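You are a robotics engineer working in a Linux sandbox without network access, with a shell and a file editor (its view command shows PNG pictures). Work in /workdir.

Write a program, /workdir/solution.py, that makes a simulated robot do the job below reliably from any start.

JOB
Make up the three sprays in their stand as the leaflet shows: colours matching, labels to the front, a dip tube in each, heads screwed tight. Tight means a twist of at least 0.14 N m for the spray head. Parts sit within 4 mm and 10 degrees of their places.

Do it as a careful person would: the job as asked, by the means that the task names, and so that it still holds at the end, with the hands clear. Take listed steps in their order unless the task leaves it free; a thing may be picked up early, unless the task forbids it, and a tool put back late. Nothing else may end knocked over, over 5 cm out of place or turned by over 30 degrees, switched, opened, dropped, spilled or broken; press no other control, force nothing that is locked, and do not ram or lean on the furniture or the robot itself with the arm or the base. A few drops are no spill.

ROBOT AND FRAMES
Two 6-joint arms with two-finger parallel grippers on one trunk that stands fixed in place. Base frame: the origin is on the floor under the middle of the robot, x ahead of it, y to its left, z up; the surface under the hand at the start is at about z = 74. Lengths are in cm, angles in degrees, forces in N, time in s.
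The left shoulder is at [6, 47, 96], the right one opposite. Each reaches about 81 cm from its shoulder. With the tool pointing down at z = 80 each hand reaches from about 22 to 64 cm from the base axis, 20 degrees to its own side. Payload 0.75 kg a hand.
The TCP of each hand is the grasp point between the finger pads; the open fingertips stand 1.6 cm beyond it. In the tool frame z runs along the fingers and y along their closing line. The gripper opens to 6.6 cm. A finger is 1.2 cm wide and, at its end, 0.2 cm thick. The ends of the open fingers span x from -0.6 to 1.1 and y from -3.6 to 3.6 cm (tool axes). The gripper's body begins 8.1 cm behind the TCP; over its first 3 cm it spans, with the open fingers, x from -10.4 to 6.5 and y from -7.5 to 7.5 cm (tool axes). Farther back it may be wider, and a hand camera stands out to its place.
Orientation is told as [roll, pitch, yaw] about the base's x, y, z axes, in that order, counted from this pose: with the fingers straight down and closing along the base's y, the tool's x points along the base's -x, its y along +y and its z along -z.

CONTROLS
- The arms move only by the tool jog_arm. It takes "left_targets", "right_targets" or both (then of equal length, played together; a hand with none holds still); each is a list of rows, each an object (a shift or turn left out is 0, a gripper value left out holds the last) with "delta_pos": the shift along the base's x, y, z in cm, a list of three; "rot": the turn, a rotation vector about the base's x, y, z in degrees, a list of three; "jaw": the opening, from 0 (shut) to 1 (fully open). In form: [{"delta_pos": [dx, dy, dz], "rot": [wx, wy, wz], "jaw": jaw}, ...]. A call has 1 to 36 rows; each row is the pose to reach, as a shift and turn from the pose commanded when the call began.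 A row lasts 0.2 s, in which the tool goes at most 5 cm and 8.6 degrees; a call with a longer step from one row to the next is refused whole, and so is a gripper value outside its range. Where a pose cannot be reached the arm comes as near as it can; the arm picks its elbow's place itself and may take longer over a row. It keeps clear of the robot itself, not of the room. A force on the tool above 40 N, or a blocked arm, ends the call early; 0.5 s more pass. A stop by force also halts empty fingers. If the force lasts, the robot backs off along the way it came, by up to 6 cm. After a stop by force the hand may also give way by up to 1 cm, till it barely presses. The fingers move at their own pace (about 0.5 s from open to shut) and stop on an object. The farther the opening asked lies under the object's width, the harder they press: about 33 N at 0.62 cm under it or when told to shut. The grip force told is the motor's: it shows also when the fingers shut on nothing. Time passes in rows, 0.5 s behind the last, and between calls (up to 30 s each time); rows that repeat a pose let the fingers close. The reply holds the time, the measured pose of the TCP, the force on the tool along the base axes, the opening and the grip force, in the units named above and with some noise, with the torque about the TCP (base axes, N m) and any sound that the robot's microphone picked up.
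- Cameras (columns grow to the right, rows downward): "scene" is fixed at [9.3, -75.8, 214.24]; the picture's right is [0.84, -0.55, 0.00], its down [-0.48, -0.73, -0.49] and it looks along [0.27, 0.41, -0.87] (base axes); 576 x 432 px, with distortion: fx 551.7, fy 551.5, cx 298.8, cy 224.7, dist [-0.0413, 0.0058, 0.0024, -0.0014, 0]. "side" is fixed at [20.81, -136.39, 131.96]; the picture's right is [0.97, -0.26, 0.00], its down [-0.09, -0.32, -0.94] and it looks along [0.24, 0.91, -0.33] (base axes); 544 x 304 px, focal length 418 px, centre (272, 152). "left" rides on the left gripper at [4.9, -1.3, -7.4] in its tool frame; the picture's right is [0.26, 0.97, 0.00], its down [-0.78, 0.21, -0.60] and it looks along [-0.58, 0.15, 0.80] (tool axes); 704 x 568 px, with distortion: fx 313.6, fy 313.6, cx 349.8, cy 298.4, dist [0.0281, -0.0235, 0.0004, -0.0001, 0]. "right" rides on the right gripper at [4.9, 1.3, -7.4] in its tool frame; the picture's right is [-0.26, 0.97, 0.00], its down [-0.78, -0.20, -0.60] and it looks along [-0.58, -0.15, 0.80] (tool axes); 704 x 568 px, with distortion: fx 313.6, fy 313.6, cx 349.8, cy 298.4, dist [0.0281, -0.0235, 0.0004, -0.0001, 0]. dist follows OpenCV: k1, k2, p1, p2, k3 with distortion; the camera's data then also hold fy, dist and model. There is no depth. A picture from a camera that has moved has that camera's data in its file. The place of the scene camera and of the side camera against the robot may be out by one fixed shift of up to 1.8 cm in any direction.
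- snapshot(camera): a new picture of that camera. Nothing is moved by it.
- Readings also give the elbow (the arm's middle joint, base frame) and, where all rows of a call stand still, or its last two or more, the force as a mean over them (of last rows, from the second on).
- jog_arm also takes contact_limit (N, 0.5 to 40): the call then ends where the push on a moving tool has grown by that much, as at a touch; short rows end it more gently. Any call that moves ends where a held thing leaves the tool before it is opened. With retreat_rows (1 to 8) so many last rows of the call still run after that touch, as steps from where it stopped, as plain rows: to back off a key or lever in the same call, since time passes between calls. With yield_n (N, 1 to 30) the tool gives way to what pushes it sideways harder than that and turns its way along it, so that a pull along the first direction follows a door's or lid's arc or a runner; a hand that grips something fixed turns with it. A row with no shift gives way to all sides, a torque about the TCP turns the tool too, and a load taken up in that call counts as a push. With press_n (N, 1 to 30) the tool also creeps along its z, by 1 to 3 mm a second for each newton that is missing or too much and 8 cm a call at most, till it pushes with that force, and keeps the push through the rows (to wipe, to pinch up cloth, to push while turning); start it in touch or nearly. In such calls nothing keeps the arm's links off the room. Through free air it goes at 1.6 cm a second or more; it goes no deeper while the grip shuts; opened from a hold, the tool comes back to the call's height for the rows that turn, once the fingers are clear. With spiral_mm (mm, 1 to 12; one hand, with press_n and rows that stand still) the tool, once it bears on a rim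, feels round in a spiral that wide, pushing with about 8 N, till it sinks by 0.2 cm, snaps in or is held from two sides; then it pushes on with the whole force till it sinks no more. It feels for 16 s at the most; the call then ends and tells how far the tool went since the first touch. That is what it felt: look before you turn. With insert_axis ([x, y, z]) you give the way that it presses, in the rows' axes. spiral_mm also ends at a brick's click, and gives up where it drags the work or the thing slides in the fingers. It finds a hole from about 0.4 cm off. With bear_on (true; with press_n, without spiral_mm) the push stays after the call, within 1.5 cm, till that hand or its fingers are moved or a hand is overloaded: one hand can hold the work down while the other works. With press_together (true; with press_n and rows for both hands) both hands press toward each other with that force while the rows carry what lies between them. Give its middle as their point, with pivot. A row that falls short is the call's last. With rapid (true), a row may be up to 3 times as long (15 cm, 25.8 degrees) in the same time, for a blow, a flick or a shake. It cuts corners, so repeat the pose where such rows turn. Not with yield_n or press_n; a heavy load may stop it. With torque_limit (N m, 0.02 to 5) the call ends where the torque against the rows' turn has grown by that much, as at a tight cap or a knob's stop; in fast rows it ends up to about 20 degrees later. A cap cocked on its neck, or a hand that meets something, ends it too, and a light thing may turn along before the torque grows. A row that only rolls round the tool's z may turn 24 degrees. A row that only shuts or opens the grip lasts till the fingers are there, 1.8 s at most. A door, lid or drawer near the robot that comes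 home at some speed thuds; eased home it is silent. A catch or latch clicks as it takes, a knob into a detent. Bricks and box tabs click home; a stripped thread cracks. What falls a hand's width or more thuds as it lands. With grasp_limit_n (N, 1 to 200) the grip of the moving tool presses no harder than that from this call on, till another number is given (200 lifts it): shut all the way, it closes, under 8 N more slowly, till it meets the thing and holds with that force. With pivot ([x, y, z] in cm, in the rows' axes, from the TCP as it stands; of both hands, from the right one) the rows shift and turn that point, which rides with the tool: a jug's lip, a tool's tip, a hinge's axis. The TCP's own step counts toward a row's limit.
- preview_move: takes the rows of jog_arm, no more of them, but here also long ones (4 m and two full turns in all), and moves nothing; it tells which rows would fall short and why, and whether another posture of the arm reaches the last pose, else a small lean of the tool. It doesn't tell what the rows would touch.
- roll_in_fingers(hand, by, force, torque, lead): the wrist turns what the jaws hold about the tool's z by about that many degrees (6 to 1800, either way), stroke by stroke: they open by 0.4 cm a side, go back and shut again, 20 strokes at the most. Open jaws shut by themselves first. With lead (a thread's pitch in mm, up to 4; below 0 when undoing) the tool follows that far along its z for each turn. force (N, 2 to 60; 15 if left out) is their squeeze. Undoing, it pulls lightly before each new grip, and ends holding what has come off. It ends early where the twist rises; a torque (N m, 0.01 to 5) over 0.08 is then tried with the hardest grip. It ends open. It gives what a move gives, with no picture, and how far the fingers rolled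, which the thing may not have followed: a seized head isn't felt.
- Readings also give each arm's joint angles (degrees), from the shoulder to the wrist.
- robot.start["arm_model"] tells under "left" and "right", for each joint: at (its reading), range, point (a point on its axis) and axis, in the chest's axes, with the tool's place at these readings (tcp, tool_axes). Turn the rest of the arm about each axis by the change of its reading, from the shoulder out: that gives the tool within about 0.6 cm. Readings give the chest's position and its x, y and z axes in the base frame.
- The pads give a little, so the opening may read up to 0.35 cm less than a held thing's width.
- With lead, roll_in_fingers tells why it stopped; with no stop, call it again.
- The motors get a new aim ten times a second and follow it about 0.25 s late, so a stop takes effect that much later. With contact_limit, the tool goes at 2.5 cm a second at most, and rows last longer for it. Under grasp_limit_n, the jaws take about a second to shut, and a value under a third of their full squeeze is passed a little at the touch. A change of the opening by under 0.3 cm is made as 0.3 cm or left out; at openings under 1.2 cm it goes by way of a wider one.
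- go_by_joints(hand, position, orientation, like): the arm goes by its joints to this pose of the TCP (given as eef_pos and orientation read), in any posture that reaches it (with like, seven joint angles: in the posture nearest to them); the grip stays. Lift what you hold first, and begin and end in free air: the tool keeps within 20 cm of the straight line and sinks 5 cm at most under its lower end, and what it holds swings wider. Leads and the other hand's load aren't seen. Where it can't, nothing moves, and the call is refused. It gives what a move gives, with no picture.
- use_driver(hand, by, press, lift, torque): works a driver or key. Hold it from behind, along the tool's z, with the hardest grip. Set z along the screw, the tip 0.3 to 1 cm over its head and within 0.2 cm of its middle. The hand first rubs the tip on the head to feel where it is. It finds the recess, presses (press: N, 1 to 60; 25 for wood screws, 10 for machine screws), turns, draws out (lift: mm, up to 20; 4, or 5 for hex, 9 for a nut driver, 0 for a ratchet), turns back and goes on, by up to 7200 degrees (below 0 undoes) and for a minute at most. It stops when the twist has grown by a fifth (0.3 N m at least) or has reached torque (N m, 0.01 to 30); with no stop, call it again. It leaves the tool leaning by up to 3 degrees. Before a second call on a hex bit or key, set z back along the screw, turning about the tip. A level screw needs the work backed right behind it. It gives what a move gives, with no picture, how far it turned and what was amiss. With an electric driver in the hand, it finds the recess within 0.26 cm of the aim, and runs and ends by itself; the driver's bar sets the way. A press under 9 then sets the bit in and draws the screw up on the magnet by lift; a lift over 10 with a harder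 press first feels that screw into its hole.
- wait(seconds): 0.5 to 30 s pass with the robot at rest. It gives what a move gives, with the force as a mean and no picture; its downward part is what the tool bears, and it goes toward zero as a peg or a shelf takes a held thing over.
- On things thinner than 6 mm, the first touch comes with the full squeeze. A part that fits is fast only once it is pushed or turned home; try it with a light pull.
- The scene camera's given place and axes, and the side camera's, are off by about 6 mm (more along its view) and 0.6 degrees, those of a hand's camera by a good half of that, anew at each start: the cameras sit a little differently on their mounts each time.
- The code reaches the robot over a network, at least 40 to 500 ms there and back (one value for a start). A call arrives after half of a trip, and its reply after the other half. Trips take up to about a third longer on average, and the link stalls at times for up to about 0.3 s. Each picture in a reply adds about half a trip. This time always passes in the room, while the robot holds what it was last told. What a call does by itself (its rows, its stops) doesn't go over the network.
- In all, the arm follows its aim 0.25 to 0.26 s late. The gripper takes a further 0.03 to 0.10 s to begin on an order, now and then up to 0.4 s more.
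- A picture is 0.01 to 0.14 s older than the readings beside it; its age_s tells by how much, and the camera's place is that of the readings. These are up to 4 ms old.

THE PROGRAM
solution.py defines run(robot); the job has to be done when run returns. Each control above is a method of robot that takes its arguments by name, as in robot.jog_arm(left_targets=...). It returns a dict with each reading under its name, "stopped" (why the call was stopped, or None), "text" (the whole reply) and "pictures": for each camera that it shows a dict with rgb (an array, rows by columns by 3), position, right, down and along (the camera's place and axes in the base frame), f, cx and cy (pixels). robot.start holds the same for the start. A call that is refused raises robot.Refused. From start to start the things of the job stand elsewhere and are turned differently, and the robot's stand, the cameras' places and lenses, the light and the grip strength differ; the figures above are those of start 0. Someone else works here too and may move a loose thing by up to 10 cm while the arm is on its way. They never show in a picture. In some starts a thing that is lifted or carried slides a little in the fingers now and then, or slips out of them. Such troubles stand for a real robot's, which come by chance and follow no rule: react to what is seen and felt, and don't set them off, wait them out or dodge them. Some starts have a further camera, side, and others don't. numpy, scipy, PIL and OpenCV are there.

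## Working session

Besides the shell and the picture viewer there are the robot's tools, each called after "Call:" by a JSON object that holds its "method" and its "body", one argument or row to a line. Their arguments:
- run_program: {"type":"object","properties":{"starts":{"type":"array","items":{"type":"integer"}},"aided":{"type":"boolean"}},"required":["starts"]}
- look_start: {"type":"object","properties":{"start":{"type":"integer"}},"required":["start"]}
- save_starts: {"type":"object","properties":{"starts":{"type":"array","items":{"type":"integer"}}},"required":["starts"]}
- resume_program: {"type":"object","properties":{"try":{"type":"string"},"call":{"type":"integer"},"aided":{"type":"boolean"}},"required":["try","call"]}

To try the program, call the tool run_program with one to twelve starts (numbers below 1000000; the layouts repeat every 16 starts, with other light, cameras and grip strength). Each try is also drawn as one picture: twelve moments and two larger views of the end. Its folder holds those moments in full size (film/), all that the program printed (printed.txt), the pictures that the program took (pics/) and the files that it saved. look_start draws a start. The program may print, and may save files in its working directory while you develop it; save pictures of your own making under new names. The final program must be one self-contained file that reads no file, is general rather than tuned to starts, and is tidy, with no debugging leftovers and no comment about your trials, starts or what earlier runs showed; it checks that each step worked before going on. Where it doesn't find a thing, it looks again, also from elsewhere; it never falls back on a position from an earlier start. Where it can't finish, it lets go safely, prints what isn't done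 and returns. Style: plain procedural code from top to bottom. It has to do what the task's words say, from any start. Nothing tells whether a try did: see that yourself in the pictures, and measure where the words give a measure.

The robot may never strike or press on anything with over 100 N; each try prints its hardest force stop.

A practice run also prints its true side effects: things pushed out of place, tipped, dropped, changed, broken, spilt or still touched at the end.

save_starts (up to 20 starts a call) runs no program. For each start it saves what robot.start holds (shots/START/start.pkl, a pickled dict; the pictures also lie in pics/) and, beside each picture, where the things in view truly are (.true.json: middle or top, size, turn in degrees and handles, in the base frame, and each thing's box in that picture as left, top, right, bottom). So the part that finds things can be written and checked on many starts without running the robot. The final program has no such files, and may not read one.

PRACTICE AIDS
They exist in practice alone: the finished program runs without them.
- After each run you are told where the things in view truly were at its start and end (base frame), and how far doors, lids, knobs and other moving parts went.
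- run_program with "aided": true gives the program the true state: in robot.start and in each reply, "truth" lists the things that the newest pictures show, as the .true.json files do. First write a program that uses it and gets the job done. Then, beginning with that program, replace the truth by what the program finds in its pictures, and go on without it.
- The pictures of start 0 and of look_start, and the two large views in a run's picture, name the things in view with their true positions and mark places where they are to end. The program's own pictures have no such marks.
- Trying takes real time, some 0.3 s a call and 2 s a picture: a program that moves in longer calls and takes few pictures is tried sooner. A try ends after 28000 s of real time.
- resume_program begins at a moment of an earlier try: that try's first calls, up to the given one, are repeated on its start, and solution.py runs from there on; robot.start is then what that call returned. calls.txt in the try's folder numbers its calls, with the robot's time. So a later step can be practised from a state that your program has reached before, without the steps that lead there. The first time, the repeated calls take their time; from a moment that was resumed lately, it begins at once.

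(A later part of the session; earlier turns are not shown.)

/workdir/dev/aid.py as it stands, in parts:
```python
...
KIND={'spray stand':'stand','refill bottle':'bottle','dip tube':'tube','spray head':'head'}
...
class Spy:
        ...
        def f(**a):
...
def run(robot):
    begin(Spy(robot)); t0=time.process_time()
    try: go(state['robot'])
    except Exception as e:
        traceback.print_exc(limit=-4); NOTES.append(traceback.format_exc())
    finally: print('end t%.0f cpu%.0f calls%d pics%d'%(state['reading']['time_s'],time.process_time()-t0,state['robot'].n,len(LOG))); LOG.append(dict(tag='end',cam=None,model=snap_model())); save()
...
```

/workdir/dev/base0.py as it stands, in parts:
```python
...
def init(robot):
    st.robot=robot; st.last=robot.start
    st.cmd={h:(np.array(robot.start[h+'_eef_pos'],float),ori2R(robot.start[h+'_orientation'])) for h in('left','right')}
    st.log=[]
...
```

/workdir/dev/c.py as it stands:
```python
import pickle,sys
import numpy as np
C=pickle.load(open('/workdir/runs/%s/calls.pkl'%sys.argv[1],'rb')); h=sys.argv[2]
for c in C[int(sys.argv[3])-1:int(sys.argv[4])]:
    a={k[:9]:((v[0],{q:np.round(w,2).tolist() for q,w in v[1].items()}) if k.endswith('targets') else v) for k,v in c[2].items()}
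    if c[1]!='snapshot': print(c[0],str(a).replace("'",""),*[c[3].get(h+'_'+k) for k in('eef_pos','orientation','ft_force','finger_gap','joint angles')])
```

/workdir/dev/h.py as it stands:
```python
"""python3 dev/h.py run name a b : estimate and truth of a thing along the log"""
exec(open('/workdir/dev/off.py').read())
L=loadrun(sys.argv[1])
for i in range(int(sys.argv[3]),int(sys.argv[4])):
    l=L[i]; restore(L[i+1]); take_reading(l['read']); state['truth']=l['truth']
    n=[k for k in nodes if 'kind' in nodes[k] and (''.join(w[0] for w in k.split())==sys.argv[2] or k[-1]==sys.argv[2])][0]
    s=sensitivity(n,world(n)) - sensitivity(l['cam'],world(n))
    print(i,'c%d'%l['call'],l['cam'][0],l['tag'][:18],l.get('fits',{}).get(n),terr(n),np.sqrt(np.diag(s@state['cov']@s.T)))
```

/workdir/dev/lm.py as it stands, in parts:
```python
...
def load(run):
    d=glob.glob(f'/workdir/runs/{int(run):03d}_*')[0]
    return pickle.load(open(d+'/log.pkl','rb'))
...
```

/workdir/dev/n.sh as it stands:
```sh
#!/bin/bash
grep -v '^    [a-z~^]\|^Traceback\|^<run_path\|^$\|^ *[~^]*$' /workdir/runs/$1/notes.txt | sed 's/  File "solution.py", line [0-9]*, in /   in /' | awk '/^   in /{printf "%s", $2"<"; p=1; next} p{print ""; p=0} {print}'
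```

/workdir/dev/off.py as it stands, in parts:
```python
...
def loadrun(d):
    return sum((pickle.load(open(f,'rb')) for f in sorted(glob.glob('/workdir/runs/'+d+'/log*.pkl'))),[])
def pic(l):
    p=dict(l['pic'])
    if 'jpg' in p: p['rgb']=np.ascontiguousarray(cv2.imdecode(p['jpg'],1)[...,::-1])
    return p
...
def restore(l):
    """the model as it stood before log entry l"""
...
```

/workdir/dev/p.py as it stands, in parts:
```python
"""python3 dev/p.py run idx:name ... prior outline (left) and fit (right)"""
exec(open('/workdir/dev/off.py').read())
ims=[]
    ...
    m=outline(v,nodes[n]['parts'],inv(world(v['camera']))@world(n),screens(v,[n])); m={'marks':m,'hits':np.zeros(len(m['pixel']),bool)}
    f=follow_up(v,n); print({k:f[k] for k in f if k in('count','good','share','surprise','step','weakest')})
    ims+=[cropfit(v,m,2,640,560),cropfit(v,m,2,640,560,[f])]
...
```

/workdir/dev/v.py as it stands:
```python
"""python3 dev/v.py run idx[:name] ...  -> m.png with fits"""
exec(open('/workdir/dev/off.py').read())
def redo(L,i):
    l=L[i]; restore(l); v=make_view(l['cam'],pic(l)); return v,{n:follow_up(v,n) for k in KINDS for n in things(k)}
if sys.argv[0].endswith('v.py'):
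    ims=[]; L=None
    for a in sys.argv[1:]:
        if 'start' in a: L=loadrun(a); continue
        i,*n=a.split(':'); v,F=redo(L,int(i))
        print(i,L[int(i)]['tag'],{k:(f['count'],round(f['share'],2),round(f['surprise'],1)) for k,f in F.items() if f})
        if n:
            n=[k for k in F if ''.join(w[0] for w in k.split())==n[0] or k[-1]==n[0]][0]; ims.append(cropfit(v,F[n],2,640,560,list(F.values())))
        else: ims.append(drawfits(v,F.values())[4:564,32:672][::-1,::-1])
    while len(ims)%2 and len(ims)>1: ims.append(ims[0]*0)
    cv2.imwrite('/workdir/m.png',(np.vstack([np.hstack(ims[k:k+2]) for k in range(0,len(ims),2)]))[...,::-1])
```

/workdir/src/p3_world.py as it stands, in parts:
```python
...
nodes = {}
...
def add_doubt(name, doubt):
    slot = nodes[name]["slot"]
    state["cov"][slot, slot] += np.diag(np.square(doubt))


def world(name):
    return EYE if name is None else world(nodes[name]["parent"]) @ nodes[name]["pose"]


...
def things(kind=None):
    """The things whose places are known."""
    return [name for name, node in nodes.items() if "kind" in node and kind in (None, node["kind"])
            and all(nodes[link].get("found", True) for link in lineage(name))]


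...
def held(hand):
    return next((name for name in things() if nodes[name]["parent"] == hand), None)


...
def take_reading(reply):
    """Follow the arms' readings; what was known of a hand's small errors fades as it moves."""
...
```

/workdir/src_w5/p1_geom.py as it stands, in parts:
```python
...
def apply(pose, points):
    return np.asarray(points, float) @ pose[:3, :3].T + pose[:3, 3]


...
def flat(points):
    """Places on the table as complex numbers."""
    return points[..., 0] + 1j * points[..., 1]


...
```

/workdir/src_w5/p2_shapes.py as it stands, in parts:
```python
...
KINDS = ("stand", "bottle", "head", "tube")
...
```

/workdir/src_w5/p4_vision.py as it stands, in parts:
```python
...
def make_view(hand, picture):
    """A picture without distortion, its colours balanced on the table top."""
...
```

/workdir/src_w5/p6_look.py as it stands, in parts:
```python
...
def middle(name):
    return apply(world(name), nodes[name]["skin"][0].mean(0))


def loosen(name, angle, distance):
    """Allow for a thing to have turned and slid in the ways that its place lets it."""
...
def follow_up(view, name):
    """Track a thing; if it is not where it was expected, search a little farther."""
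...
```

```bash
cd /workdir; dev/n.sh 021_start85 | grep -B20 -A8 -m1 "TROUBLE" | cut -c1-190; echo ======; dev/n.sh 021_start74 | grep -B5 -A1 "TROUBLE" | cut -c1-190;  echo ======; dev/n.sh 021_start68 | grep -B5 -A1 -m1 "TROUBLE" | cut -c1-190; grep -c RETRY runs/021*/notes.txt
```

```text
c167 t238 carry blue bottle left body to None [26.5  33.94] cost 23.6 tilt 90
   #48 c171 l aim<grasp<pick: bb(213 0.97 0.9) dt1(12 0.86 0.6) dt3(13 0.82 0.3)
   #49 c175 l aim<grasp<pick: s(13 0.00 0.0) bb(216 0.96 0.3) dt1(13 0.76 0.3) dt2(13 0.96 0.2) dt3(12 0.80 0.0)
   #50 c179 l aim<grasp<pick: bb(272 0.75 1.1)
   #51 c184 l aim<grasp<pick: bb(266 0.79 0.8)
   #52 c187 l aim<grasp<pick: bb(270 0.78 2.0)
   #53 c191 l pick: s(13 0.00 0.0) bb(272 0.67 3.0) dt1(17 0.83 0.2) dt2(16 0.72 0.2)
   #54 c194 l lower<place: bb(251 0.08 1.2)
   #55 c197 r aim<lower<place: bb(49 0.61 2.9) dt3(43 0.52 1.0)
   #56 c199 l aim<lower<place: bb(282 0.43 3.1)
   #57 c202 r aim<lower<place: bb(40 0.75 0.8) dt3(43 0.54 0.8)
   #58 c204 l aim<lower<place: bb(282 0.56 3.4)
   #59 c207 r aim<lower<place: bb(46 0.78 0.9) dt3(44 0.56 0.7)
   #60 c209 l aim<lower<place: bb(282 0.42 0.8)
c211 t292 STOP stopped in row 2 (left hand): the force on the tool passed its limit at 43 N (the readings are from after the stop); the commanded pose is now the mea
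   #61 c213 r lower<place: bb(41 0.98 1.2) dt3(41 0.51 0.2)
   #62 c215 l lower<place: bb(284 0.42 1.5)
c215 t296 lowered blue bottle [ 0.11 -0.49 -0.02  0.05  0.15 -0.07]
        true [30.7, 39.9, 75.9] y150.0 t90 z[74.0, 77.9] | est-true [-0.68  0.13  0.13] y-0.5 t90.1
c215 t296 RETRY blue bottle 0.1400046864207809 5.31
c215 t296 TROUBLE the blue bottle slipped from the fingers
work<next_step<carry<place<lower<
c244 t337 carry blue bottle left bottle to None [28. 26.] cost 11.1 tilt 45
   #71 c248 l aim<grasp<pick: s(25 0.56 0.4) bb(61 0.72 1.0) gb(17 1.00 0.3)
   #72 c251 l aim<grasp<pick: s(31 0.39 0.5) bb(62 0.74 0.5) gb(20 1.00 0.2)
   #73 c255 l pick: bb(29 0.97 0.8) dt3(9 0.80 1.2)
   #74 c258 l lower<place: s(51 0.57 0.7) bb(28 1.00 0.1)
   #75 c261 r aim<lower<place: bb(147 0.63 1.5) dt3(49 0.08 0.2)
   #76 c263 l aim<lower<place: s(32 0.56 0.3) bb(32 0.91 0.9)
======
   #18 c67 l place<draw_stand_closer: bb(200 0.95 0.9) gb(58 0.57 0.6) pb(28 1.00 0.6)
c67 t114 placed blue bottle [ 0.02 -0.33 -0.1   0.34  0.01  0.12]
        true [29.7, 27.8, 75.9] y0.0 t90 z[73.9, 77.9] | est-true [ 0.6  -0.02  0.  ] y-0.3 t90.0
c67 t114 pull left 0 9 [50.01 -0.55] to [41.7  -1.19] yaw -43 cost 14.0 left 0.0 tilt 8
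   #19 c71 l aim<grasp<pull<draw_stand_closer: s(333 0.00 0.0) bh(29 0.95 0.6) gh(58 0.95 0.3) ph(57 0.95 0.3)
c71 t127 TROUBLE the stand is not where it was
work<next_step<draw_stand_closer<pull<grasp<aim<
--
   #73 c274 l place: s(243 0.87 0.4) bb(37 1.00 0.2) gb(41 0.98 0.5)
c274 t434 placed green bottle [-0.1   0.03 -1.1  -0.08  0.02 -0.  ]
        true [40.1, -7.0, 82.3] y-44.0 t0 z[75.2, 89.4] | est-true [ 0.25 -0.19  0.01] y-1.0 t0.1
c274 t434 carry blue bottle left bottle to None [32. 14.] cost 10.7 tilt 45
   #74 c278 l aim<grasp<pick: bb(68 0.53 0.5)
c278 t445 TROUBLE the blue bottle is not where it was
work<next_step<carry<pick<grasp<aim<
c305 t488 carry blue bottle left bottle to None [32. 14.] cost 10.5 tilt 45
   #83 c309 l aim<grasp<pick: bb(68 0.50 0.6)
c309 t501 TROUBLE the blue bottle is not where it was
work<next_step<carry<pick<grasp<aim<
c336 t547 carry blue bottle left bottle to None [32. 14.] cost 10.9 tilt 45
   #92 c340 l aim<grasp<pick: bb(65 0.52 0.7)
c340 t560 TROUBLE the blue bottle is not where it was
work<next_step<carry<pick<grasp<aim<
======
c75 t150 pulled [ 2.22 -1.08  0.  ] [19.7, 26.2, -9.1] 4.92 None
c76 t152 pulled [ 1.72 -0.95 -0.  ] [-18.1, -18.4, -8.5] 4.92 None
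   #17 c82 r pull<draw_stand_closer: s(358 0.82 1.5)
c82 t158 pull left 2 3 [35.17  1.98] to [35.42  5.75] yaw 95 cost 33.5 left 6.1 tilt 0
   #18 c86 l aim<grasp<pull<draw_stand_closer: s(221 0.00 0.0) gb(15 0.87 0.3)
c86 t173 TROUBLE the stand is not where it was
work<next_step<draw_stand_closer<pull<grasp<aim<
runs/021_start60/notes.txt:2
runs/021_start61/notes.txt:0
runs/021_start62/notes.txt:13
runs/021_start63/notes.txt:12
runs/021_start67/notes.txt:0
runs/021_start68/notes.txt:1
runs/021_start69/notes.txt:0
runs/021_start70/notes.txt:1
runs/021_start73/notes.txt:1
runs/021_start74/notes.txt:0
runs/021_start85/notes.txt:1
runs/021_start89/notes.txt:3
```

```bash
cd /workdir; python3 dev/h.py 021_start73 2 138 157 | cut -c1-200; python3 dev/h.py 021_start89 1 152 198 | cut -c1-200;  python3 dev/v.py 021_start73 142 143 148 149
```

```text
138 c495 l aim<grasp<pick (42, 1.0, 0.6) true [54.3, 16.8, 82.0] y85.0 t1 z[74.8, 89.2] | est-true [-0.17 -0.14  0.01] y3.7 t1.2 [0.32 0.41 3.6  0.13 0.11 0.12]
139 c499 l aim<grasp<pick (55, 1.0, 0.5) true [54.3, 16.8, 82.0] y85.0 t1 z[74.8, 89.2] | est-true [-0.16 -0.13  0.06] y3.4 t1.2 [1.35 0.97 3.38 0.27 0.38 0.17]
140 c503 l pick (27, 0.92, 0.2) true [54.4, 16.7, 88.8] y85.0 t1 z[81.5, 96.0] | est-true [-0.2  -0.16  0.04] y3.7 t0.9 [1.31 0.94 3.27 0.23 0.31 0.14]
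141 c507 l lower<place (28, 0.86, 0.3) true [34.6, -2.4, 98.2] y-27.0 t1 z[90.9, 105.4] | est-true [-0.29  0.04 -0.12] y4.0 t0.5 [2.96 2.04 3.51 0.56 0.81 0.33]
142 c510 r aim<lower<place (86, 0.72, 1.6) true [34.6, -2.4, 98.1] y-27.0 t1 z[90.9, 105.4] | est-true [-0.74 -1.88  0.75] y6.2 t10.2 [5.12 1.03 5.76 0.15 1.2  0.25]
143 c512 l aim<lower<place (50, 0.31, 0.8) true [34.6, -2.4, 98.1] y-27.0 t1 z[90.9, 105.4] | est-true [-0.73 -1.87  0.76] y6.2 t10.2 [5.11 1.09 5.76 0.16 1.2  0.26]
144 c515 r aim<lower<place (89, 0.54, 0.7) true [35.7, -0.1, 97.8] y-29.0 t10 z[90.5, 105.1] | est-true [-0.84 -1.96  0.35] y5.8 t0.1 [5.12 1.08 5.77 0.16 1.2  0.25]
145 c517 l aim<lower<place (41, 0.78, 1.4) true [35.7, -0.1, 97.8] y-29.0 t10 z[90.5, 105.1] | est-true [-0.55 -1.1   0.13] y6.6 t0.2 [1.2  0.58 5.24 0.11 0.27 0.12]
146 c520 r aim<lower<place (87, 0.53, 0.7) true [35.2, -1.2, 98.0] y-30.0 t10 z[90.7, 105.3] | est-true [-0.56 -1.05  0.19] y7.0 t0.6 [1.21 0.64 5.24 0.11 0.29 0.12]
147 c522 l aim<lower<place (41, 0.78, 0.3) true [35.2, -1.2, 98.0] y-30.0 t10 z[90.7, 105.3] | est-true [-0.56 -1.05  0.15] y6.7 t0.6 [1.19 0.57 4.92 0.11 0.28 0.1 ]
148 c525 r aim<lower<place (96, 0.56, 0.9) true [35.3, -1.2, 97.0] y-29.0 t10 z[89.7, 104.3] | est-true [-0.59 -1.17  0.18] y6.2 t0.2 [1.18 0.57 4.9  0.07 0.28 0.11]
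149 c527 l aim<lower<place (41, 0.76, 0.4) true [35.3, -1.2, 97.0] y-29.0 t10 z[89.7, 104.3] | est-true [-0.58 -1.14  0.19] y6.1 t0.4 [2.95 1.73 4.84 0.48 0.8  0.32]
150 c532 r aim<lower<place (82, 0.39, 1.8) true [35.3, 0.0, 98.5] y-30.0 t21 z[91.3, 105.8] | est-true [-0.36 -2.4  -0.15] y6.7 t0.7 [2.96 1.76 4.85 0.49 0.81 0.33]
151 c534 l aim<lower<place (39, 0.63, 0.4) true [35.3, 0.0, 98.5] y-30.0 t21 z[91.3, 105.8] | est-true [-0.39 -2.23 -0.18] y6.7 t0.7 [2.83 1.7  4.67 0.41 0.67 0.2 ]
152 c537 r aim<lower<place (88, 0.47, 2.0) true [35.1, 0.1, 97.5] y-30.0 t20 z[90.2, 104.8] | est-true [-0.45 -2.28 -0.14] y7.3 t0.4 [2.84 1.72 4.67 0.41 0.68 0.21]
153 c539 l aim<lower<place (38, 0.62, 0.1) true [35.1, 0.1, 97.5] y-30.0 t20 z[90.2, 104.8] | est-true [-0.43 -2.27 -0.11] y7.0 t0.4 [2.94 1.77 4.57 0.44 0.72 0.23]
154 c544 r lower<place (17, 0.69, 1.1) true [34.6, 3.6, 87.3] y-14.0 t65 z[82.7, 91.8] | est-true [ 0.18 -5.97 -3.83] y-8.9 t1.0 [2.6  1.67 4.57 0.42 0.66 0.11]
155 c546 l lower<place (24, 0.0, 0.0) true [34.6, 3.6, 87.4] y-14.0 t66 z[82.9, 91.8] | est-true [ 0.12 -5.87 -4.06] y-8.7 t0.2 [0.74 0.7  4.91 0.24 0.25 0.1 ]
156 c551 l place (43, 0.0, 0.0) true [33.4, 5.8, 74.8] y-125.0 t85 z[72.8, 76.8] | est-true [ 1.32 -8.06  8.54] y102.3 t0.2 [0.77 0.73 4.92 0.27 0.28 0.14]
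152 c553 l aim<grasp<pick (123, 0.81, 0.6) true [52.8, 1.6, 82.0] y85.0 t2 z[74.8, 89.2] | est-true [-0.15 -0.07 -0.02] y103.9 t1.1 [0.21 0.22 3.23 0.07 0.07 0.06]
153 c558 l aim<grasp<pick (121, 0.82, 0.4) true [52.8, 1.6, 82.0] y85.0 t2 z[74.8, 89.2] | est-true [-0.13 -0.03 -0.02] y103.5 t1.1 [1.34 0.93 3.21 0.27 0.38 0.16]
154 c562 l pick (140, 0.75, 1.8) true [52.9, 1.8, 88.7] y84.0 t2 z[81.4, 96.0] | est-true [-0.12 -0.1   0.03] y104.4 t1.8 [0.39 0.32 3.13 0.07 0.09 0.07]
155 c565 l lower<place (135, 0.95, 0.8) true [34.0, -3.4, 98.7] y29.0 t0 z[91.5, 105.9] | est-true [-0.21 -0.09  0.05] y104.3 t0.4 [2.69 1.84 3.33 0.52 0.76 0.31]
156 c568 r aim<lower<place (66, 0.81, 2.0) true [34.0, -3.4, 98.7] y29.0 t0 z[91.5, 105.9] | est-true [-0.83 -2.67  1.36] y105.1 t14.8 [4.7  3.17 5.51 0.66 0.99 0.16]
157 c570 l aim<lower<place (104, 0.48, 1.9) true [34.0, -3.4, 98.7] y29.0 t0 z[91.5, 105.9] | est-true [-0.77 -2.66  1.33] y105.2 t14.7 [4.69 3.16 5.5  0.66 0.99 0.18]
158 c575 l survey None true [40.1, 48.8, 102.0] y48.0 t30 z[94.9, 109.1] | est-true [ 0.55 -2.99 -0.15] y109.0 t15.0 [4.69 3.16 5.5  0.66 0.99 0.18]
159 c578 l survey None true [25.6, 38.7, 99.3] y110.0 t29 z[92.2, 106.4] | est-true [ 2.78 -1.01 -0.06] y109.2 t14.7 [4.69 3.16 5.5  0.66 0.99 0.18]
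160 c581 l survey None true [33.1, 30.0, 101.2] y63.0 t30 z[94.2, 108.3] | est-true [ 1.16 -2.73 -0.13] y109.0 t15.5 [4.69 3.16 5.5  0.66 0.99 0.18]
161 c584 l survey None true [28.5, 14.1, 101.8] y133.0 t30 z[94.7, 108.8] | est-true [ 2.86  0.21 -0.2 ] y108.9 t15.1 [4.69 3.16 5.5  0.66 0.99 0.18]
162 c588 r survey None true [24.5, 46.9, 99.1] y132.0 t29 z[92.0, 106.2] | est-true [ 3.    0.09 -0.  ] y108.6 t14.2 [4.71 3.19 5.52 0.76 1.12 0.59]
163 c591 r survey None true [24.5, 46.9, 99.1] y132.0 t29 z[92.0, 106.2] | est-true [ 3.    0.09 -0.  ] y108.6 t14.2 [4.71 3.19 5.52 0.73 1.1  0.54]
164 c594 r survey None true [24.5, 46.9, 99.1] y132.0 t29 z[92.0, 106.2] | est-true [ 3.    0.09 -0.  ] y108.5 t14.2 [4.71 3.19 5.52 0.72 1.07 0.47]
165 c597 r survey None true [24.5, 46.9, 99.1] y132.0 t29 z[92.0, 106.2] | est-true [ 3.    0.09 -0.  ] y108.5 t14.2 [4.71 3.19 5.52 0.71 1.05 0.41]
166 c601 l lower<place (68, 0.57, 1.9) true [32.5, -0.9, 97.1] y72.0 t15 z[89.7, 104.5] | est-true [ 1.17 -2.12  0.36] y106.2 t5.2 [2.81 1.86 5.65 0.5  0.75 0.34]
167 c604 r aim<lower<place (192, 0.14, 0.4) true [32.5, -0.9, 97.1] y72.0 t15 z[89.7, 104.4] | est-true [ 1.17 -2.11  0.36] y106.1 t5.2 [2.83 1.88 5.66 0.5  0.75 0.36]
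168 c606 l aim<lower<place (71, 0.63, 0.6) true [32.5, -0.9, 97.1] y72.0 t15 z[89.7, 104.4] | est-true [ 1.19 -2.06  0.34] y105.9 t5.8 [0.89 0.67 5.63 0.12 0.16 0.26]
169 c609 r aim<lower<place (206, 0.04, 0.3) true [32.7, -1.4, 97.7] y73.0 t10 z[90.3, 105.0] | est-true [ 1.27 -1.97  0.58] y104.6 t0.4 [0.94 0.74 5.63 0.14 0.18 0.28]
170 c611 l aim<lower<place (69, 0.69, 0.2) true [32.7, -1.4, 97.7] y73.0 t10 z[90.3, 105.0] | est-true [ 1.24 -1.99  0.57] y104.6 t0.4 [0.84 0.65 5.61 0.11 0.15 0.25]
171 c614 r aim<lower<place (188, 0.07, 0.3) true [32.9, -1.2, 96.6] y73.0 t9 z[89.2, 104.0] | est-true [ 1.12 -2.1   0.65] y104.6 t0.3 [0.88 0.71 5.61 0.13 0.17 0.27]
172 c616 l aim<lower<place (68, 0.7, 0.1) true [32.9, -1.2, 96.6] y73.0 t9 z[89.2, 104.0] | est-true [ 1.15 -2.06  0.68] y104.7 t0.2 [2.78 1.88 5.78 0.5  0.74 0.4 ]
173 c621 r aim<lower<place (200, 0.04, 0.3) true [33.1, -1.4, 97.6] y73.0 t13 z[90.2, 104.9] | est-true [ 1.58 -2.59  0.44] y105.1 t2.4 [2.8  1.91 5.78 0.51 0.75 0.42]
174 c623 l aim<lower<place (67, 0.67, 0.7) true [33.1, -1.4, 97.6] y73.0 t13 z[90.2, 104.9] | est-true [ 1.58 -2.58  0.54] y105.0 t1.6 [1.28 0.91 5.74 0.22 0.29 0.18]
175 c626 r aim<lower<place (201, 0.16, 1.3) true [32.3, -0.9, 98.1] y72.0 t14 z[90.8, 105.5] | est-true [ 1.42 -2.65  0.59] y105.3 t0.3 [1.31 0.95 5.74 0.23 0.3  0.2 ]
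176 c628 l aim<lower<place (82, 0.62, 0.3) true [32.3, -0.9, 98.1] y72.0 t14 z[90.8, 105.5] | est-true [ 1.46 -2.6   0.58] y105.5 t0.2 [0.92 0.68 5.72 0.14 0.18 0.18]
177 c632 r aim<lower<place (189, 0.17, 0.9) true [32.2, -0.9, 96.6] y73.0 t14 z[89.2, 104.0] | est-true [ 1.47 -2.53  0.5 ] y104.8 t0.4 [0.95 0.72 5.72 0.15 0.2  0.2 ]
178 c634 l aim<lower<place (80, 0.61, 0.2) true [32.2, -0.9, 96.6] y72.0 t14 z[89.2, 104.0] | est-true [ 1.48 -2.51  0.54] y105.9 t0.4 [2.79 1.87 5.89 0.5  0.74 0.36]
179 c639 r aim<lower<place (198, 0.04, 0.3) true [32.9, -1.6, 97.3] y73.0 t13 z[89.9, 104.7] | est-true [ 1.61 -2.58  0.58] y104.7 t1.6 [2.8  1.9  5.9  0.51 0.75 0.38]
180 c641 l aim<lower<place (79, 0.66, 0.5) true [33.0, -1.6, 97.3] y73.0 t13 z[89.9, 104.7] | est-true [ 1.44 -2.5   0.61] y104.7 t0.8 [1.22 0.88 5.84 0.22 0.3  0.15]
181 c644 r aim<lower<place (200, 0.04, 0.6) true [32.6, -0.7, 97.7] y73.0 t14 z[90.3, 105.1] | est-true [ 1.47 -2.48  0.62] y105.0 t0.2 [1.24 0.91 5.84 0.23 0.31 0.18]
182 c646 l aim<lower<place (71, 0.7, 0.1) true [32.6, -0.7, 97.7] y73.0 t14 z[90.3, 105.1] | est-true [ 1.47 -2.48  0.6 ] y105.1 t0.2 [0.91 0.68 5.81 0.15 0.21 0.15]
183 c649 r aim<lower<place (193, 0.05, 0.1) true [32.4, -1.0, 96.7] y72.0 t14 z[89.4, 104.1] | est-true [ 1.44 -2.48  0.63] y105.3 t0.2 [0.94 0.72 5.81 0.16 0.22 0.17]
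184 c651 l aim<lower<place (83, 0.59, 0.3) true [32.4, -1.0, 96.7] y72.0 t14 z[89.3, 104.1] | est-true [ 1.43 -2.37  0.7 ] y105.5 t0.2 [0.76 0.55 5.75 0.13 0.18 0.15]
185 c659 l survey None true [40.6, 45.5, 103.3] y29.0 t36 z[96.5, 110.1] | est-true [-0.33 -3.17 -0.25] y112.7 t22.4 [0.76 0.55 5.75 0.13 0.18 0.15]
186 c662 l survey None true [24.2, 34.1, 99.4] y122.0 t36 z[92.6, 106.2] | est-true [ 2.99 -0.12 -0.19] y112.4 t22.1 [0.76 0.55 5.75 0.13 0.18 0.15]
187 c665 l survey None true [33.8, 28.2, 101.0] y64.0 t37 z[94.2, 107.7] | est-true [ 1.51 -2.8  -0.13] y112.7 t23.5 [0.76 0.55 5.75 0.13 0.18 0.15]
188 c668 l survey None true [28.2, 15.4, 101.9] y126.0 t36 z[95.1, 108.7] | est-true [ 3.1   0.1  -0.08] y112.7 t22.9 [0.76 0.55 5.75 0.13 0.18 0.15]
189 c672 r survey None true [23.8, 47.3, 99.3] y130.0 t35 z[92.4, 106.1] | est-true [3.06 0.24 0.  ] y111.9 t21.8 [0.88 0.7  5.77 0.39 0.54 0.58]
190 c675 r survey None true [23.8, 47.3, 99.3] y130.0 t35 z[92.4, 106.1] | est-true [3.06 0.24 0.  ] y111.9 t21.8 [0.88 0.7  5.77 0.33 0.53 0.54]
191 c678 r survey None true [23.8, 47.3, 99.3] y130.0 t35 z[92.4, 106.1] | est-true [3.06 0.24 0.  ] y111.9 t21.8 [0.88 0.7  5.77 0.31 0.46 0.46]
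192 c681 r survey None true [23.8, 47.3, 99.3] y130.0 t35 z[92.4, 106.1] | est-true [3.07 0.23 0.  ] y111.9 t21.8 [0.88 0.7  5.77 0.31 0.41 0.42]
193 c685 l lower<place (154, 0.81, 1.7) true [33.7, -0.6, 96.7] y42.0 t14 z[89.3, 104.1] | est-true [-0.1  -0.68  1.51] y107.8 t10.2 [2.94 1.96 7.25 0.48 0.73 0.42]
194 c688 r aim<lower<place (148, 0.46, 0.7) true [33.7, -0.6, 96.7] y42.0 t14 z[89.3, 104.1] | est-true [-0.1  -0.68  1.51] y107.8 t10.2 [2.95 1.97 7.26 0.48 0.73 0.43]
195 c690 l aim<lower<place (158, 0.83, 0.8) true [33.7, -0.6, 96.7] y42.0 t14 z[89.3, 104.1] | est-true [-0.12 -0.36  1.56] y108.5 t12.6 [1.66 1.21 7.17 0.18 0.25 0.24]
196 c693 r aim<lower<place (131, 0.56, 0.6) true [34.1, -3.1, 96.6] y41.0 t2 z[89.4, 103.9] | est-true [-0.18  0.    1.67] y106.7 t0.5 [1.09 0.55 6.67 0.08 0.18 0.1 ]
197 c695 l aim<lower<place (154, 0.8, 0.4) true [34.1, -3.1, 96.6] y41.0 t2 z[89.4, 103.9] | est-true [-0.09  0.04  1.68] y107.2 t0.8 [0.8  0.5  6.46 0.09 0.14 0.11]
142 aim<lower<place {'stand': (108, np.float64(0.88), 1.4), 'green bottle': (58, np.float64(1.0), 0.5), 'pink bottle': (82, np.float64(0.8), 0.6), 'dip tube 1': (34, np.float64(0.67), 0.3), 'dip tube 2': (86, np.float64(0.71), 1.6)}
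143 aim<lower<place {'stand': (133, np.float64(0.83), 0.3), 'green bottle': (36, np.float64(1.0), 0.1), 'dip tube 1': (54, np.float64(0.86), 0.4), 'dip tube 2': (37, np.float64(0.83), 1.1)}
148 aim<lower<place {'stand': (106, np.float64(0.92), 0.5), 'green bottle': (59, np.float64(1.0), 0.2), 'pink bottle': (78, np.float64(0.79), 0.1), 'dip tube 1': (33, np.float64(0.62), 0.2), 'dip tube 2': (95, np.float64(0.48), 0.7)}
149 aim<lower<place {'stand': (127, np.float64(0.91), 0.8), 'green bottle': (27, np.float64(1.0), 0.2), 'dip tube 1': (54, np.float64(0.96), 0.3), 'dip tube 2': (41, np.float64(0.76), 0.4)}
```

View /workdir/m.png

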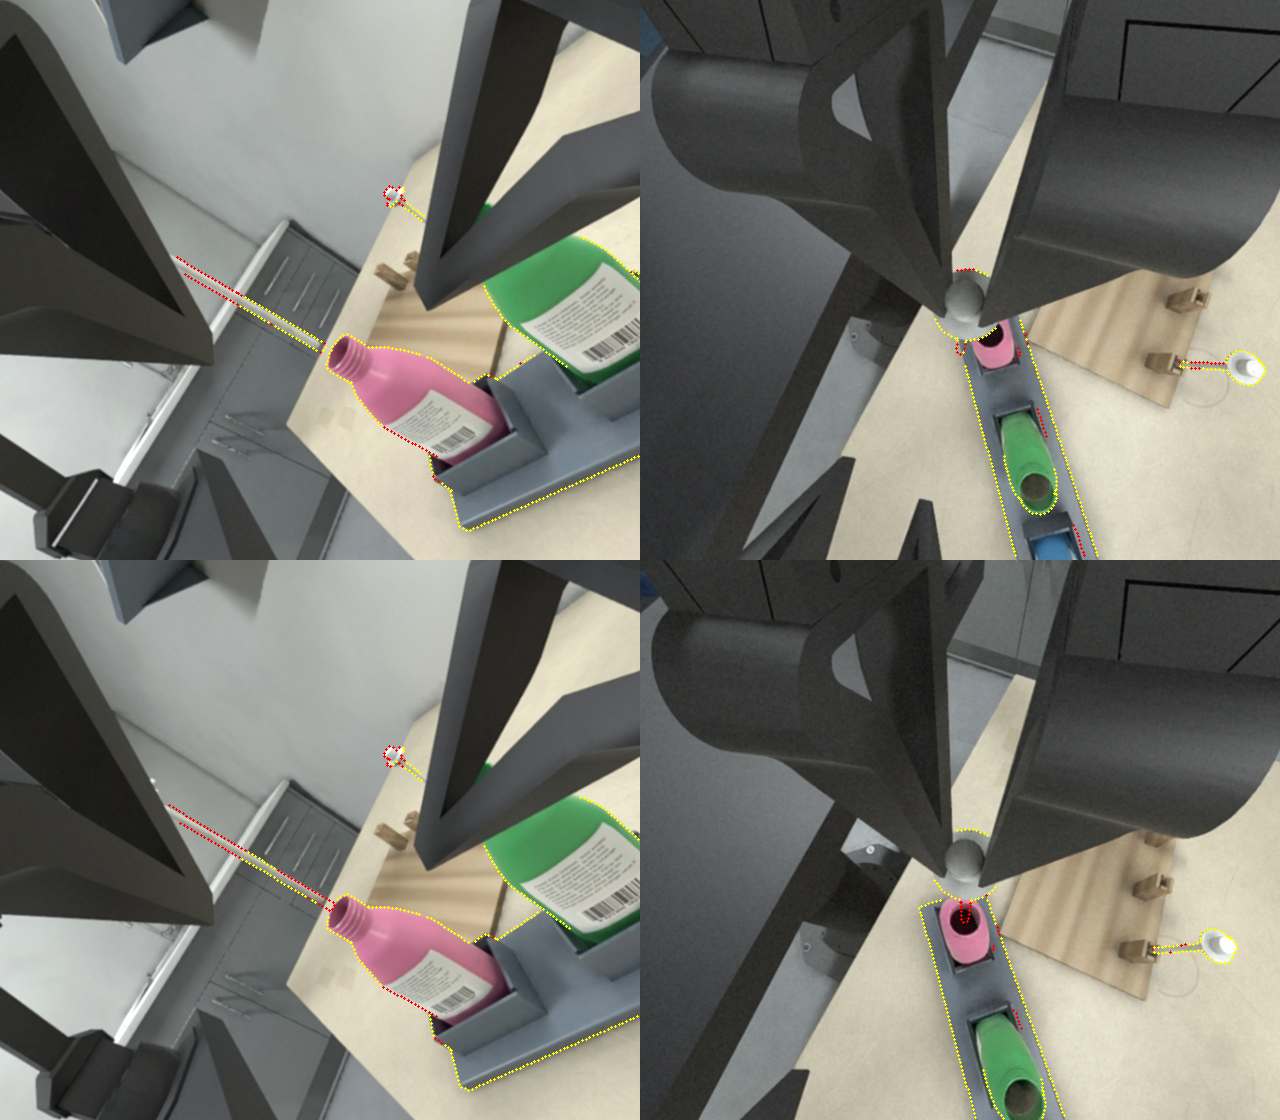

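```bash
cd /workdir; python3 dev/h.py 021_start85 bb 50 64 | cut -c1-200; python3 dev/c.py 021_start85 left 185 212 | grep -v seconds | cut -c1-220; python3 dev/v.py 021_start74 74 021_start85 53 54 55
```

```text
50 c179 l aim<grasp<pick (272, 0.75, 1.1) true [27.2, 19.2, 75.9] y-90.0 t90 z[73.8, 77.9] | est-true [-0.64 -0.02  0.11] y0.5 t89.9 [0.27 0.23 0.51 0.05 0.06 0.05]
51 c184 l aim<grasp<pick (266, 0.79, 0.8) true [27.2, 19.2, 75.9] y-90.0 t90 z[73.8, 77.9] | est-true [-0.63 -0.01  0.11] y0.5 t89.9 [0.23 0.2  0.42 0.04 0.05 0.05]
52 c187 l aim<grasp<pick (270, 0.78, 2.0) true [27.2, 19.2, 75.9] y-90.0 t90 z[73.8, 77.9] | est-true [-0.55 -0.09  0.12] y0.2 t90.0 [1.51 0.77 0.62 0.11 0.22 0.15]
53 c191 l pick (272, 0.67, 3.0) true [27.2, 19.3, 80.5] y-90.0 t91 z[78.4, 82.6] | est-true [-0.62  0.08 -0.09] y0.5 t91.8 [0.39 0.26 0.49 0.04 0.05 0.06]
54 c194 l lower<place (251, 0.08, 1.2) true [30.3, 39.9, 78.2] y150.0 t86 z[75.8, 80.5] | est-true [-0.35  0.16 -0.87] y-0.4 t90.0 [3.04 1.55 1.15 0.23 0.44 0.31]
55 c197 r aim<lower<place (49, 0.61, 2.9) true [30.3, 39.9, 78.1] y150.0 t86 z[75.8, 80.5] | est-true [-0.74 -0.04 -0.39] y-1.6 t93.2 [2.48 1.41 1.12 0.19 0.17 0.2 ]
56 c199 l aim<lower<place (282, 0.43, 3.1) true [30.3, 39.9, 78.1] y150.0 t86 z[75.8, 80.5] | est-true [-0.74 -0.04 -0.4 ] y-1.6 t93.2 [2.44 1.39 1.1  0.19 0.25 0.23]
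57 c202 r aim<lower<place (40, 0.75, 0.8) true [30.7, 40.0, 77.9] y151.0 t83 z[75.1, 80.6] | est-true [-0.71 -0.04 -0.44] y-1.0 t89.7 [2.32 1.33 1.09 0.16 0.16 0.18]
58 c204 l aim<lower<place (282, 0.56, 3.4) true [30.7, 40.0, 77.9] y151.0 t83 z[75.1, 80.6] | est-true [-0.54  0.03 -0.08] y0.2 t85.4 [0.5  0.41 0.7  0.06 0.06 0.07]
59 c207 r aim<lower<place (46, 0.78, 0.9) true [30.8, 40.0, 77.6] y150.0 t88 z[75.4, 79.8] | est-true [-0.64  0.14 -0.04] y0.3 t90.1 [0.64 0.53 0.76 0.09 0.09 0.11]
60 c209 l aim<lower<place (282, 0.42, 0.8) true [30.8, 40.0, 77.6] y150.0 t88 z[75.4, 79.8] | est-true [-0.62  0.14 -0.05] y0.3 t90.1 [1.12 0.64 0.76 0.11 0.19 0.16]
61 c213 r lower<place (41, 0.98, 1.2) true [30.7, 39.9, 75.9] y150.0 t90 z[74.0, 77.9] | est-true [-0.68  0.13  0.13] y-0.4 t90.1 [1.06 0.7  0.8  0.11 0.12 0.13]
62 c215 l lower<place (284, 0.42, 1.5) true [35.3, -11.1, 82.3] y-89.0 t0 z[75.2, 89.4] | est-true [-34.33  11.09 -82.69] y-1.0 t89.5 [1.05 0.69 0.8  0.47 0.33 0.51]
63 c222 l survey None true [35.3, -11.1, 82.3] y-89.0 t0 z[75.2, 89.4] | est-true [-34.33  11.09 -82.69] y-1.0 t89.5 [1.05 0.68 0.8  0.66 0.39 0.67]
185 {left_targ: (1, {delta_pos: [-0.72, 0.74, -1.57], rot: [2.15, 2.17, 0.48]})} [28.06, 18.95, 76.56] [-1.2, 0.2, 5.4] [2.3, -2.5, 4.1] 6.6 [51.4, 24.4, 0.0, 119.8, 1.5, 34.9, 55.5]
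188 {left_targ: (3, {jaw: 0.0}), grasp_lim: 15} [27.98, 19.04, 76.44] [-1.0, 0.4, 5.8] [0.7, 1.3, 6.6] 5.49 [51.3, 24.6, 0.0, 119.9, 1.6, 35.0, 55.8]
189 {left_targ: (4, {delta_pos: [0.53, -0.85, 6.15], rot: [-2.48, -1.59, -0.6]})} [27.86, 19.07, 80.99] [-1.3, 0.6, 5.3] [-1.1, 0.1, -8.7] 5.46 [51.3, 17.4, 0.0, 119.4, 1.8, 42.5, 55.2]
192 {left_targ: (17, {delta_pos: [1.11, 20.88, -4.91], rot: [4.94, -4.07, -120.35]})} [29.75, 39.09, 77.89] [1.8, 0.6, -115.1] [1.3, 0.4, 3.6] 5.31 [18.7, 9.5, 0.0, 143.7, -1.0, 25.0, -95.5]
195 {right_tar: (21, {delta_pos: [1.52, 65.84, -17.66], rot: [25.91, -40.35, 94.76]})} [29.74, 39.09, 77.87] [1.8, 0.7, -115.2] [0.7, 0.6, 3.3] 5.31 [18.9, 9.5, 0.0, 143.7, -1.3, 25.0, -95.3]
200 {left_targ: (1, {delta_pos: [0.9, -0.17, -0.11], rot: [2.11, -2.43, 1.65]})} [29.97, 39.24, 77.52] [1.9, 3.4, -113.1] [-6.9, 3.8, 4.8] 5.31 [20.6, 10.5, 0.0, 143.5, -8.3, 24.2, -85.1]
205 {left_targ: (2, {delta_pos: [-0.38, 0.4, -0.36], rot: [-3.84, 1.93, -0.78]})} [30.28, 39.26, 77.36] [3.0, -0.7, -114.6] [2.5, -1.6, 6.3] 5.31 [16.8, 10.8, 0.0, 143.5, 2.8, 22.8, -100.4]
210 {left_targ: (2, {delta_pos: [0.39, -0.31, -1.22], rot: [0.35, -0.34, -0.61]})} [30.0, 39.21, 76.0] [1.8, -0.4, -114.8] [-7.0, 3.2, 5.3] 5.31 [17.5, 14.1, 0.0, 143.3, 1.7, 20.9, -98.9]
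211 {left_targ: (2, {delta_pos: [-0.52, 0.34, -1.13], rot: [0.18, 0.67, 0.37]})} [30.18, 39.2, 75.7] [2.4, -0.4, -115.0] [-2.8, -0.6, 6.2] 5.31 [17.4, 14.7, 0.0, 143.4, 2.0, 19.6, -99.5]
74 aim<grasp<pick {'blue bottle': (68, np.float64(0.57), 0.5)}
53 pick {'stand': (13, np.float64(0.0), 0.0), 'blue bottle': (272, np.float64(0.68), 3.0), 'dip tube 1': (17, np.float64(0.83), 0.3), 'dip tube 2': (16, np.float64(0.72), 0.1)}
54 lower<place {'blue bottle': (251, np.float64(0.08), 1.2)}
55 aim<lower<place {'blue bottle': (49, np.float64(0.59), 2.9), 'dip tube 3': (43, np.float64(0.52), 0.9)}
```

View /workdir/m.png

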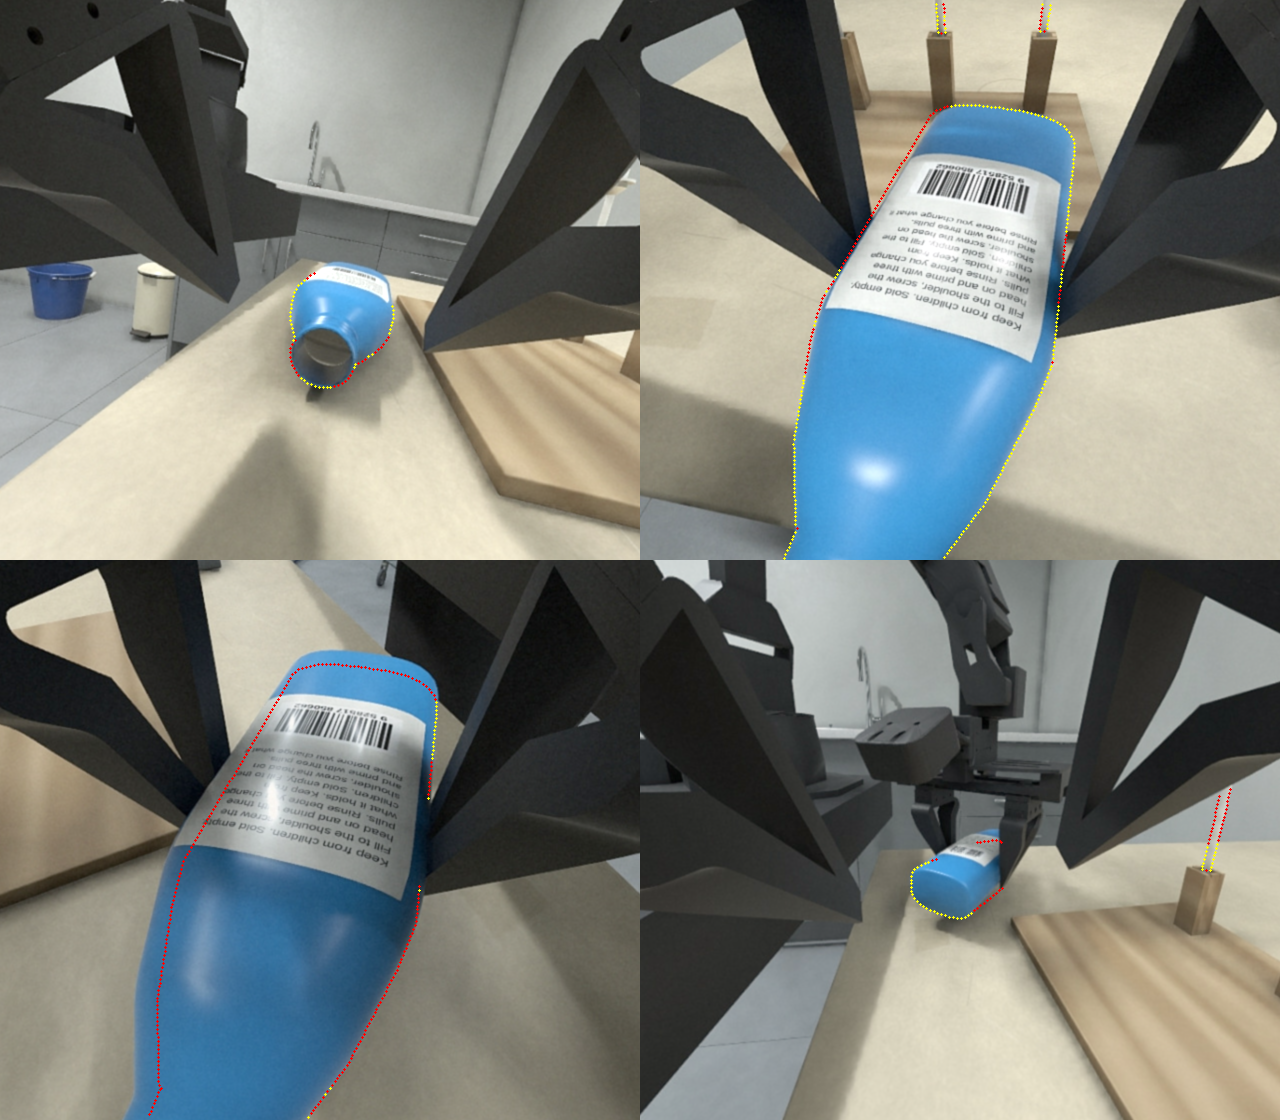

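```bash
cd /workdir; cp -r src src_w6; cat dev/ed.py; cat > dev/rp.py <<'E'
"""replay of the aiming at seats: python3 dev/rp.py out run..."""
exec(open('/workdir/dev/off.py').read())
if os.environ.get('X'): exec(os.environ['X'])
def cerr(n,truth):
    T=[t for t in truth or [] if KIND.get(t['name'])==nodes[n]['kind']]
    mid={'stand':(0,0,2.1),'bottle':(0,0,7.1),'tube':(0,0,7.2),'head':(-.83,0,3.5)}[nodes[n]['kind']]; c=apply(world(n),mid)
    e=min([c-t['centre'] for t in T],key=norm,default=np.full(3,9.)); return e if norm(e)<4.5 else None
def sequences(L):
    for i,l in enumerate(L):
        if l['tag'].startswith('pick'):
            j=i+1
            if not L[j]['tag'].startswith('lower'): continue
            while L[j+1]['tag'].startswith('aim<lower'):
                a,b=L[j]['read'],L[j+1]['read']; h=l['cam']
                if j>i+4 and b[h+'_eef_pos'][2]>a[h+'_eef_pos'][2]+0.5: break
                j+=1
            if j>i+1: yield i,j
def replay(L,i,j,verbose=False):
    restore(L[i]); h=L[i]['cam']; n=held(h); first=True; e=ep=None
    for k in range(i,j+1):
        l=L[k]; take_reading(l['read'])
        if l['tag'].startswith('aim') and L[k-1]['cam']==h:
            if first: loosen(n,3,0.3); first=False
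            add_doubt(n,(0.3,0.3,0.3,0.04,0.04,0.04))
        v=make_view(l['cam'],pic(l))
        par=min([m for m in things() if m!=n and nodes[m]['kind']==('stand' if nodes[n]['kind']=='bottle' else 'bottle')],key=lambda m:abs(flat(middle(m)-middle(n))))
        F={m:follow_up(v,m) for kind in KINDS for m in things(kind) if m in(n,par,'stand')}
        a,b=cerr(n,l['truth']),cerr(par,l['truth'])
        e=a if a is not None else e; ep=b if b is not None else ep
        if verbose: print(k,l['cam'],{m:(f['count'],round(float(f['share']),2),round(f['surprise'],1),round(float(f.get('weakest',1)),2)) for m,f in F.items() if f},a,b)
        if verbose is not True and verbose: verbose(k,v,F)
    return n,nodes[n]['hold'],(e-ep if e is not None and ep is not None else np.full(3,np.nan)),abs(flat(middle(par)-middle(n)))
if sys.argv[0].endswith('rp.py'):
    R=[]
    for r in sys.argv[2:]:
        L=loadrun(r)
        for i,j in sequences(L): R.append((r,i,j,*replay(L,i,j),len({l['cam'] for l in L[i:j+1]})))
    pickle.dump(R,open(sys.argv[1],'wb'))
E
cat > dev/rp.sh <<'E'
#!/bin/bash
cd /workdir; export OMP_NUM_THREADS=1 OPENBLAS_NUM_THREADS=1
R=($(cd runs; ls -d ${2:-021}_start*)); H=$((${#R[@]}/2))
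python3 dev/rp.py /tmp/$1_a.pkl ${R[@]:0:$H} & python3 dev/rp.py /tmp/$1_b.pkl ${R[@]:$H}; wait
python3 - <<F
import pickle,numpy as np
np.set_printoptions(precision=2,suppress=True)
R=pickle.load(open('/tmp/$1_a.pkl','rb'))+pickle.load(open('/tmp/$1_b.pkl','rb'))
for h in('bottle','body','tube','head'):
    S=[r for r in R if r[4]==h and np.isfinite(r[5][0])]; e=np.array([np.hypot(*r[5][:2]) for r in S]); z=np.array([r[5][2] for r in S])
    if S: print(h,len(S),'xy',np.percentile(e,[50,90,100]),'z',np.percentile(z,[0,10,50,90,100]),' '.join('%s:%d-%d(%.2f)'%(S[k][0][9:],S[k][1],S[k][2],e[k]) for k in np.argsort(-e)[:6]))
F
E
chmod +x dev/rp.sh; ls runs/017_start48; time dev/rp.sh base
```

```text
import glob
def rep(old,new,n=1):
    hits=[(f,open(f).read()) for f in sorted(glob.glob('/workdir/src/p*.py'))+['/workdir/dev/aid.py']]
    assert sum(s.count(old) for f,s in hits)==n,(sum(s.count(old) for f,s in hits),old)
    for f,s in hits:
        if old in s: open(f,'w').write(s.replace(old,new))
def fun(name,new):
    """replace a whole top-level function"""
    import re
    for f in sorted(glob.glob('/workdir/src/p*.py')):
        s=open(f).read(); m=re.search(r'^def %s\(.*?(?=\n\n\n|\n*\Z)'%name,s,re.S|re.M)
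        if m: open(f,'w').write(s[:m.start()]+new.strip('\n')+s[m.end():]); return
    assert 0,name
calls.pkl
calls.txt
film.png
log.pkl
notes.txt
printed.txt
solution.py
bottle 56 xy [0.15 0.47 2.84] z [-0.72 -0.4  -0.15 -0.02  0.06] 62:22-27(2.84) 62:34-39(2.82) 61:13-18(0.64) 62:138-145(0.56) 60:24-29(0.52) 73:76-85(0.49)
body 6 xy [0.21 0.32 0.34] z [-0.2  -0.2  -0.13 -0.05 -0.04] 69:48-53(0.34) 67:39-44(0.31) 85:53-60(0.25) 74:12-15(0.16) 73:34-37(0.11) 89:29-32(0.09)
tube 53 xy [0.1  0.35 2.18] z [-0.38 -0.09  0.02  0.15  0.94] 89:154-157(2.18) 73:140-149(1.32) 69:87-92(0.71) 63:63-70(0.47) 69:108-113(0.40) 85:107-112(0.36)
head 28 xy [0.08 0.16 0.22] z [-0.02 -0.    0.06  0.12  0.14] 85:152-157(0.22) 68:205-210(0.20) 68:174-177(0.16) 61:137-142(0.15) 69:177-182(0.14) 74:200-205(0.13)
real	1m0.001s
user	1m53.283s
sys	0m1.138s
```

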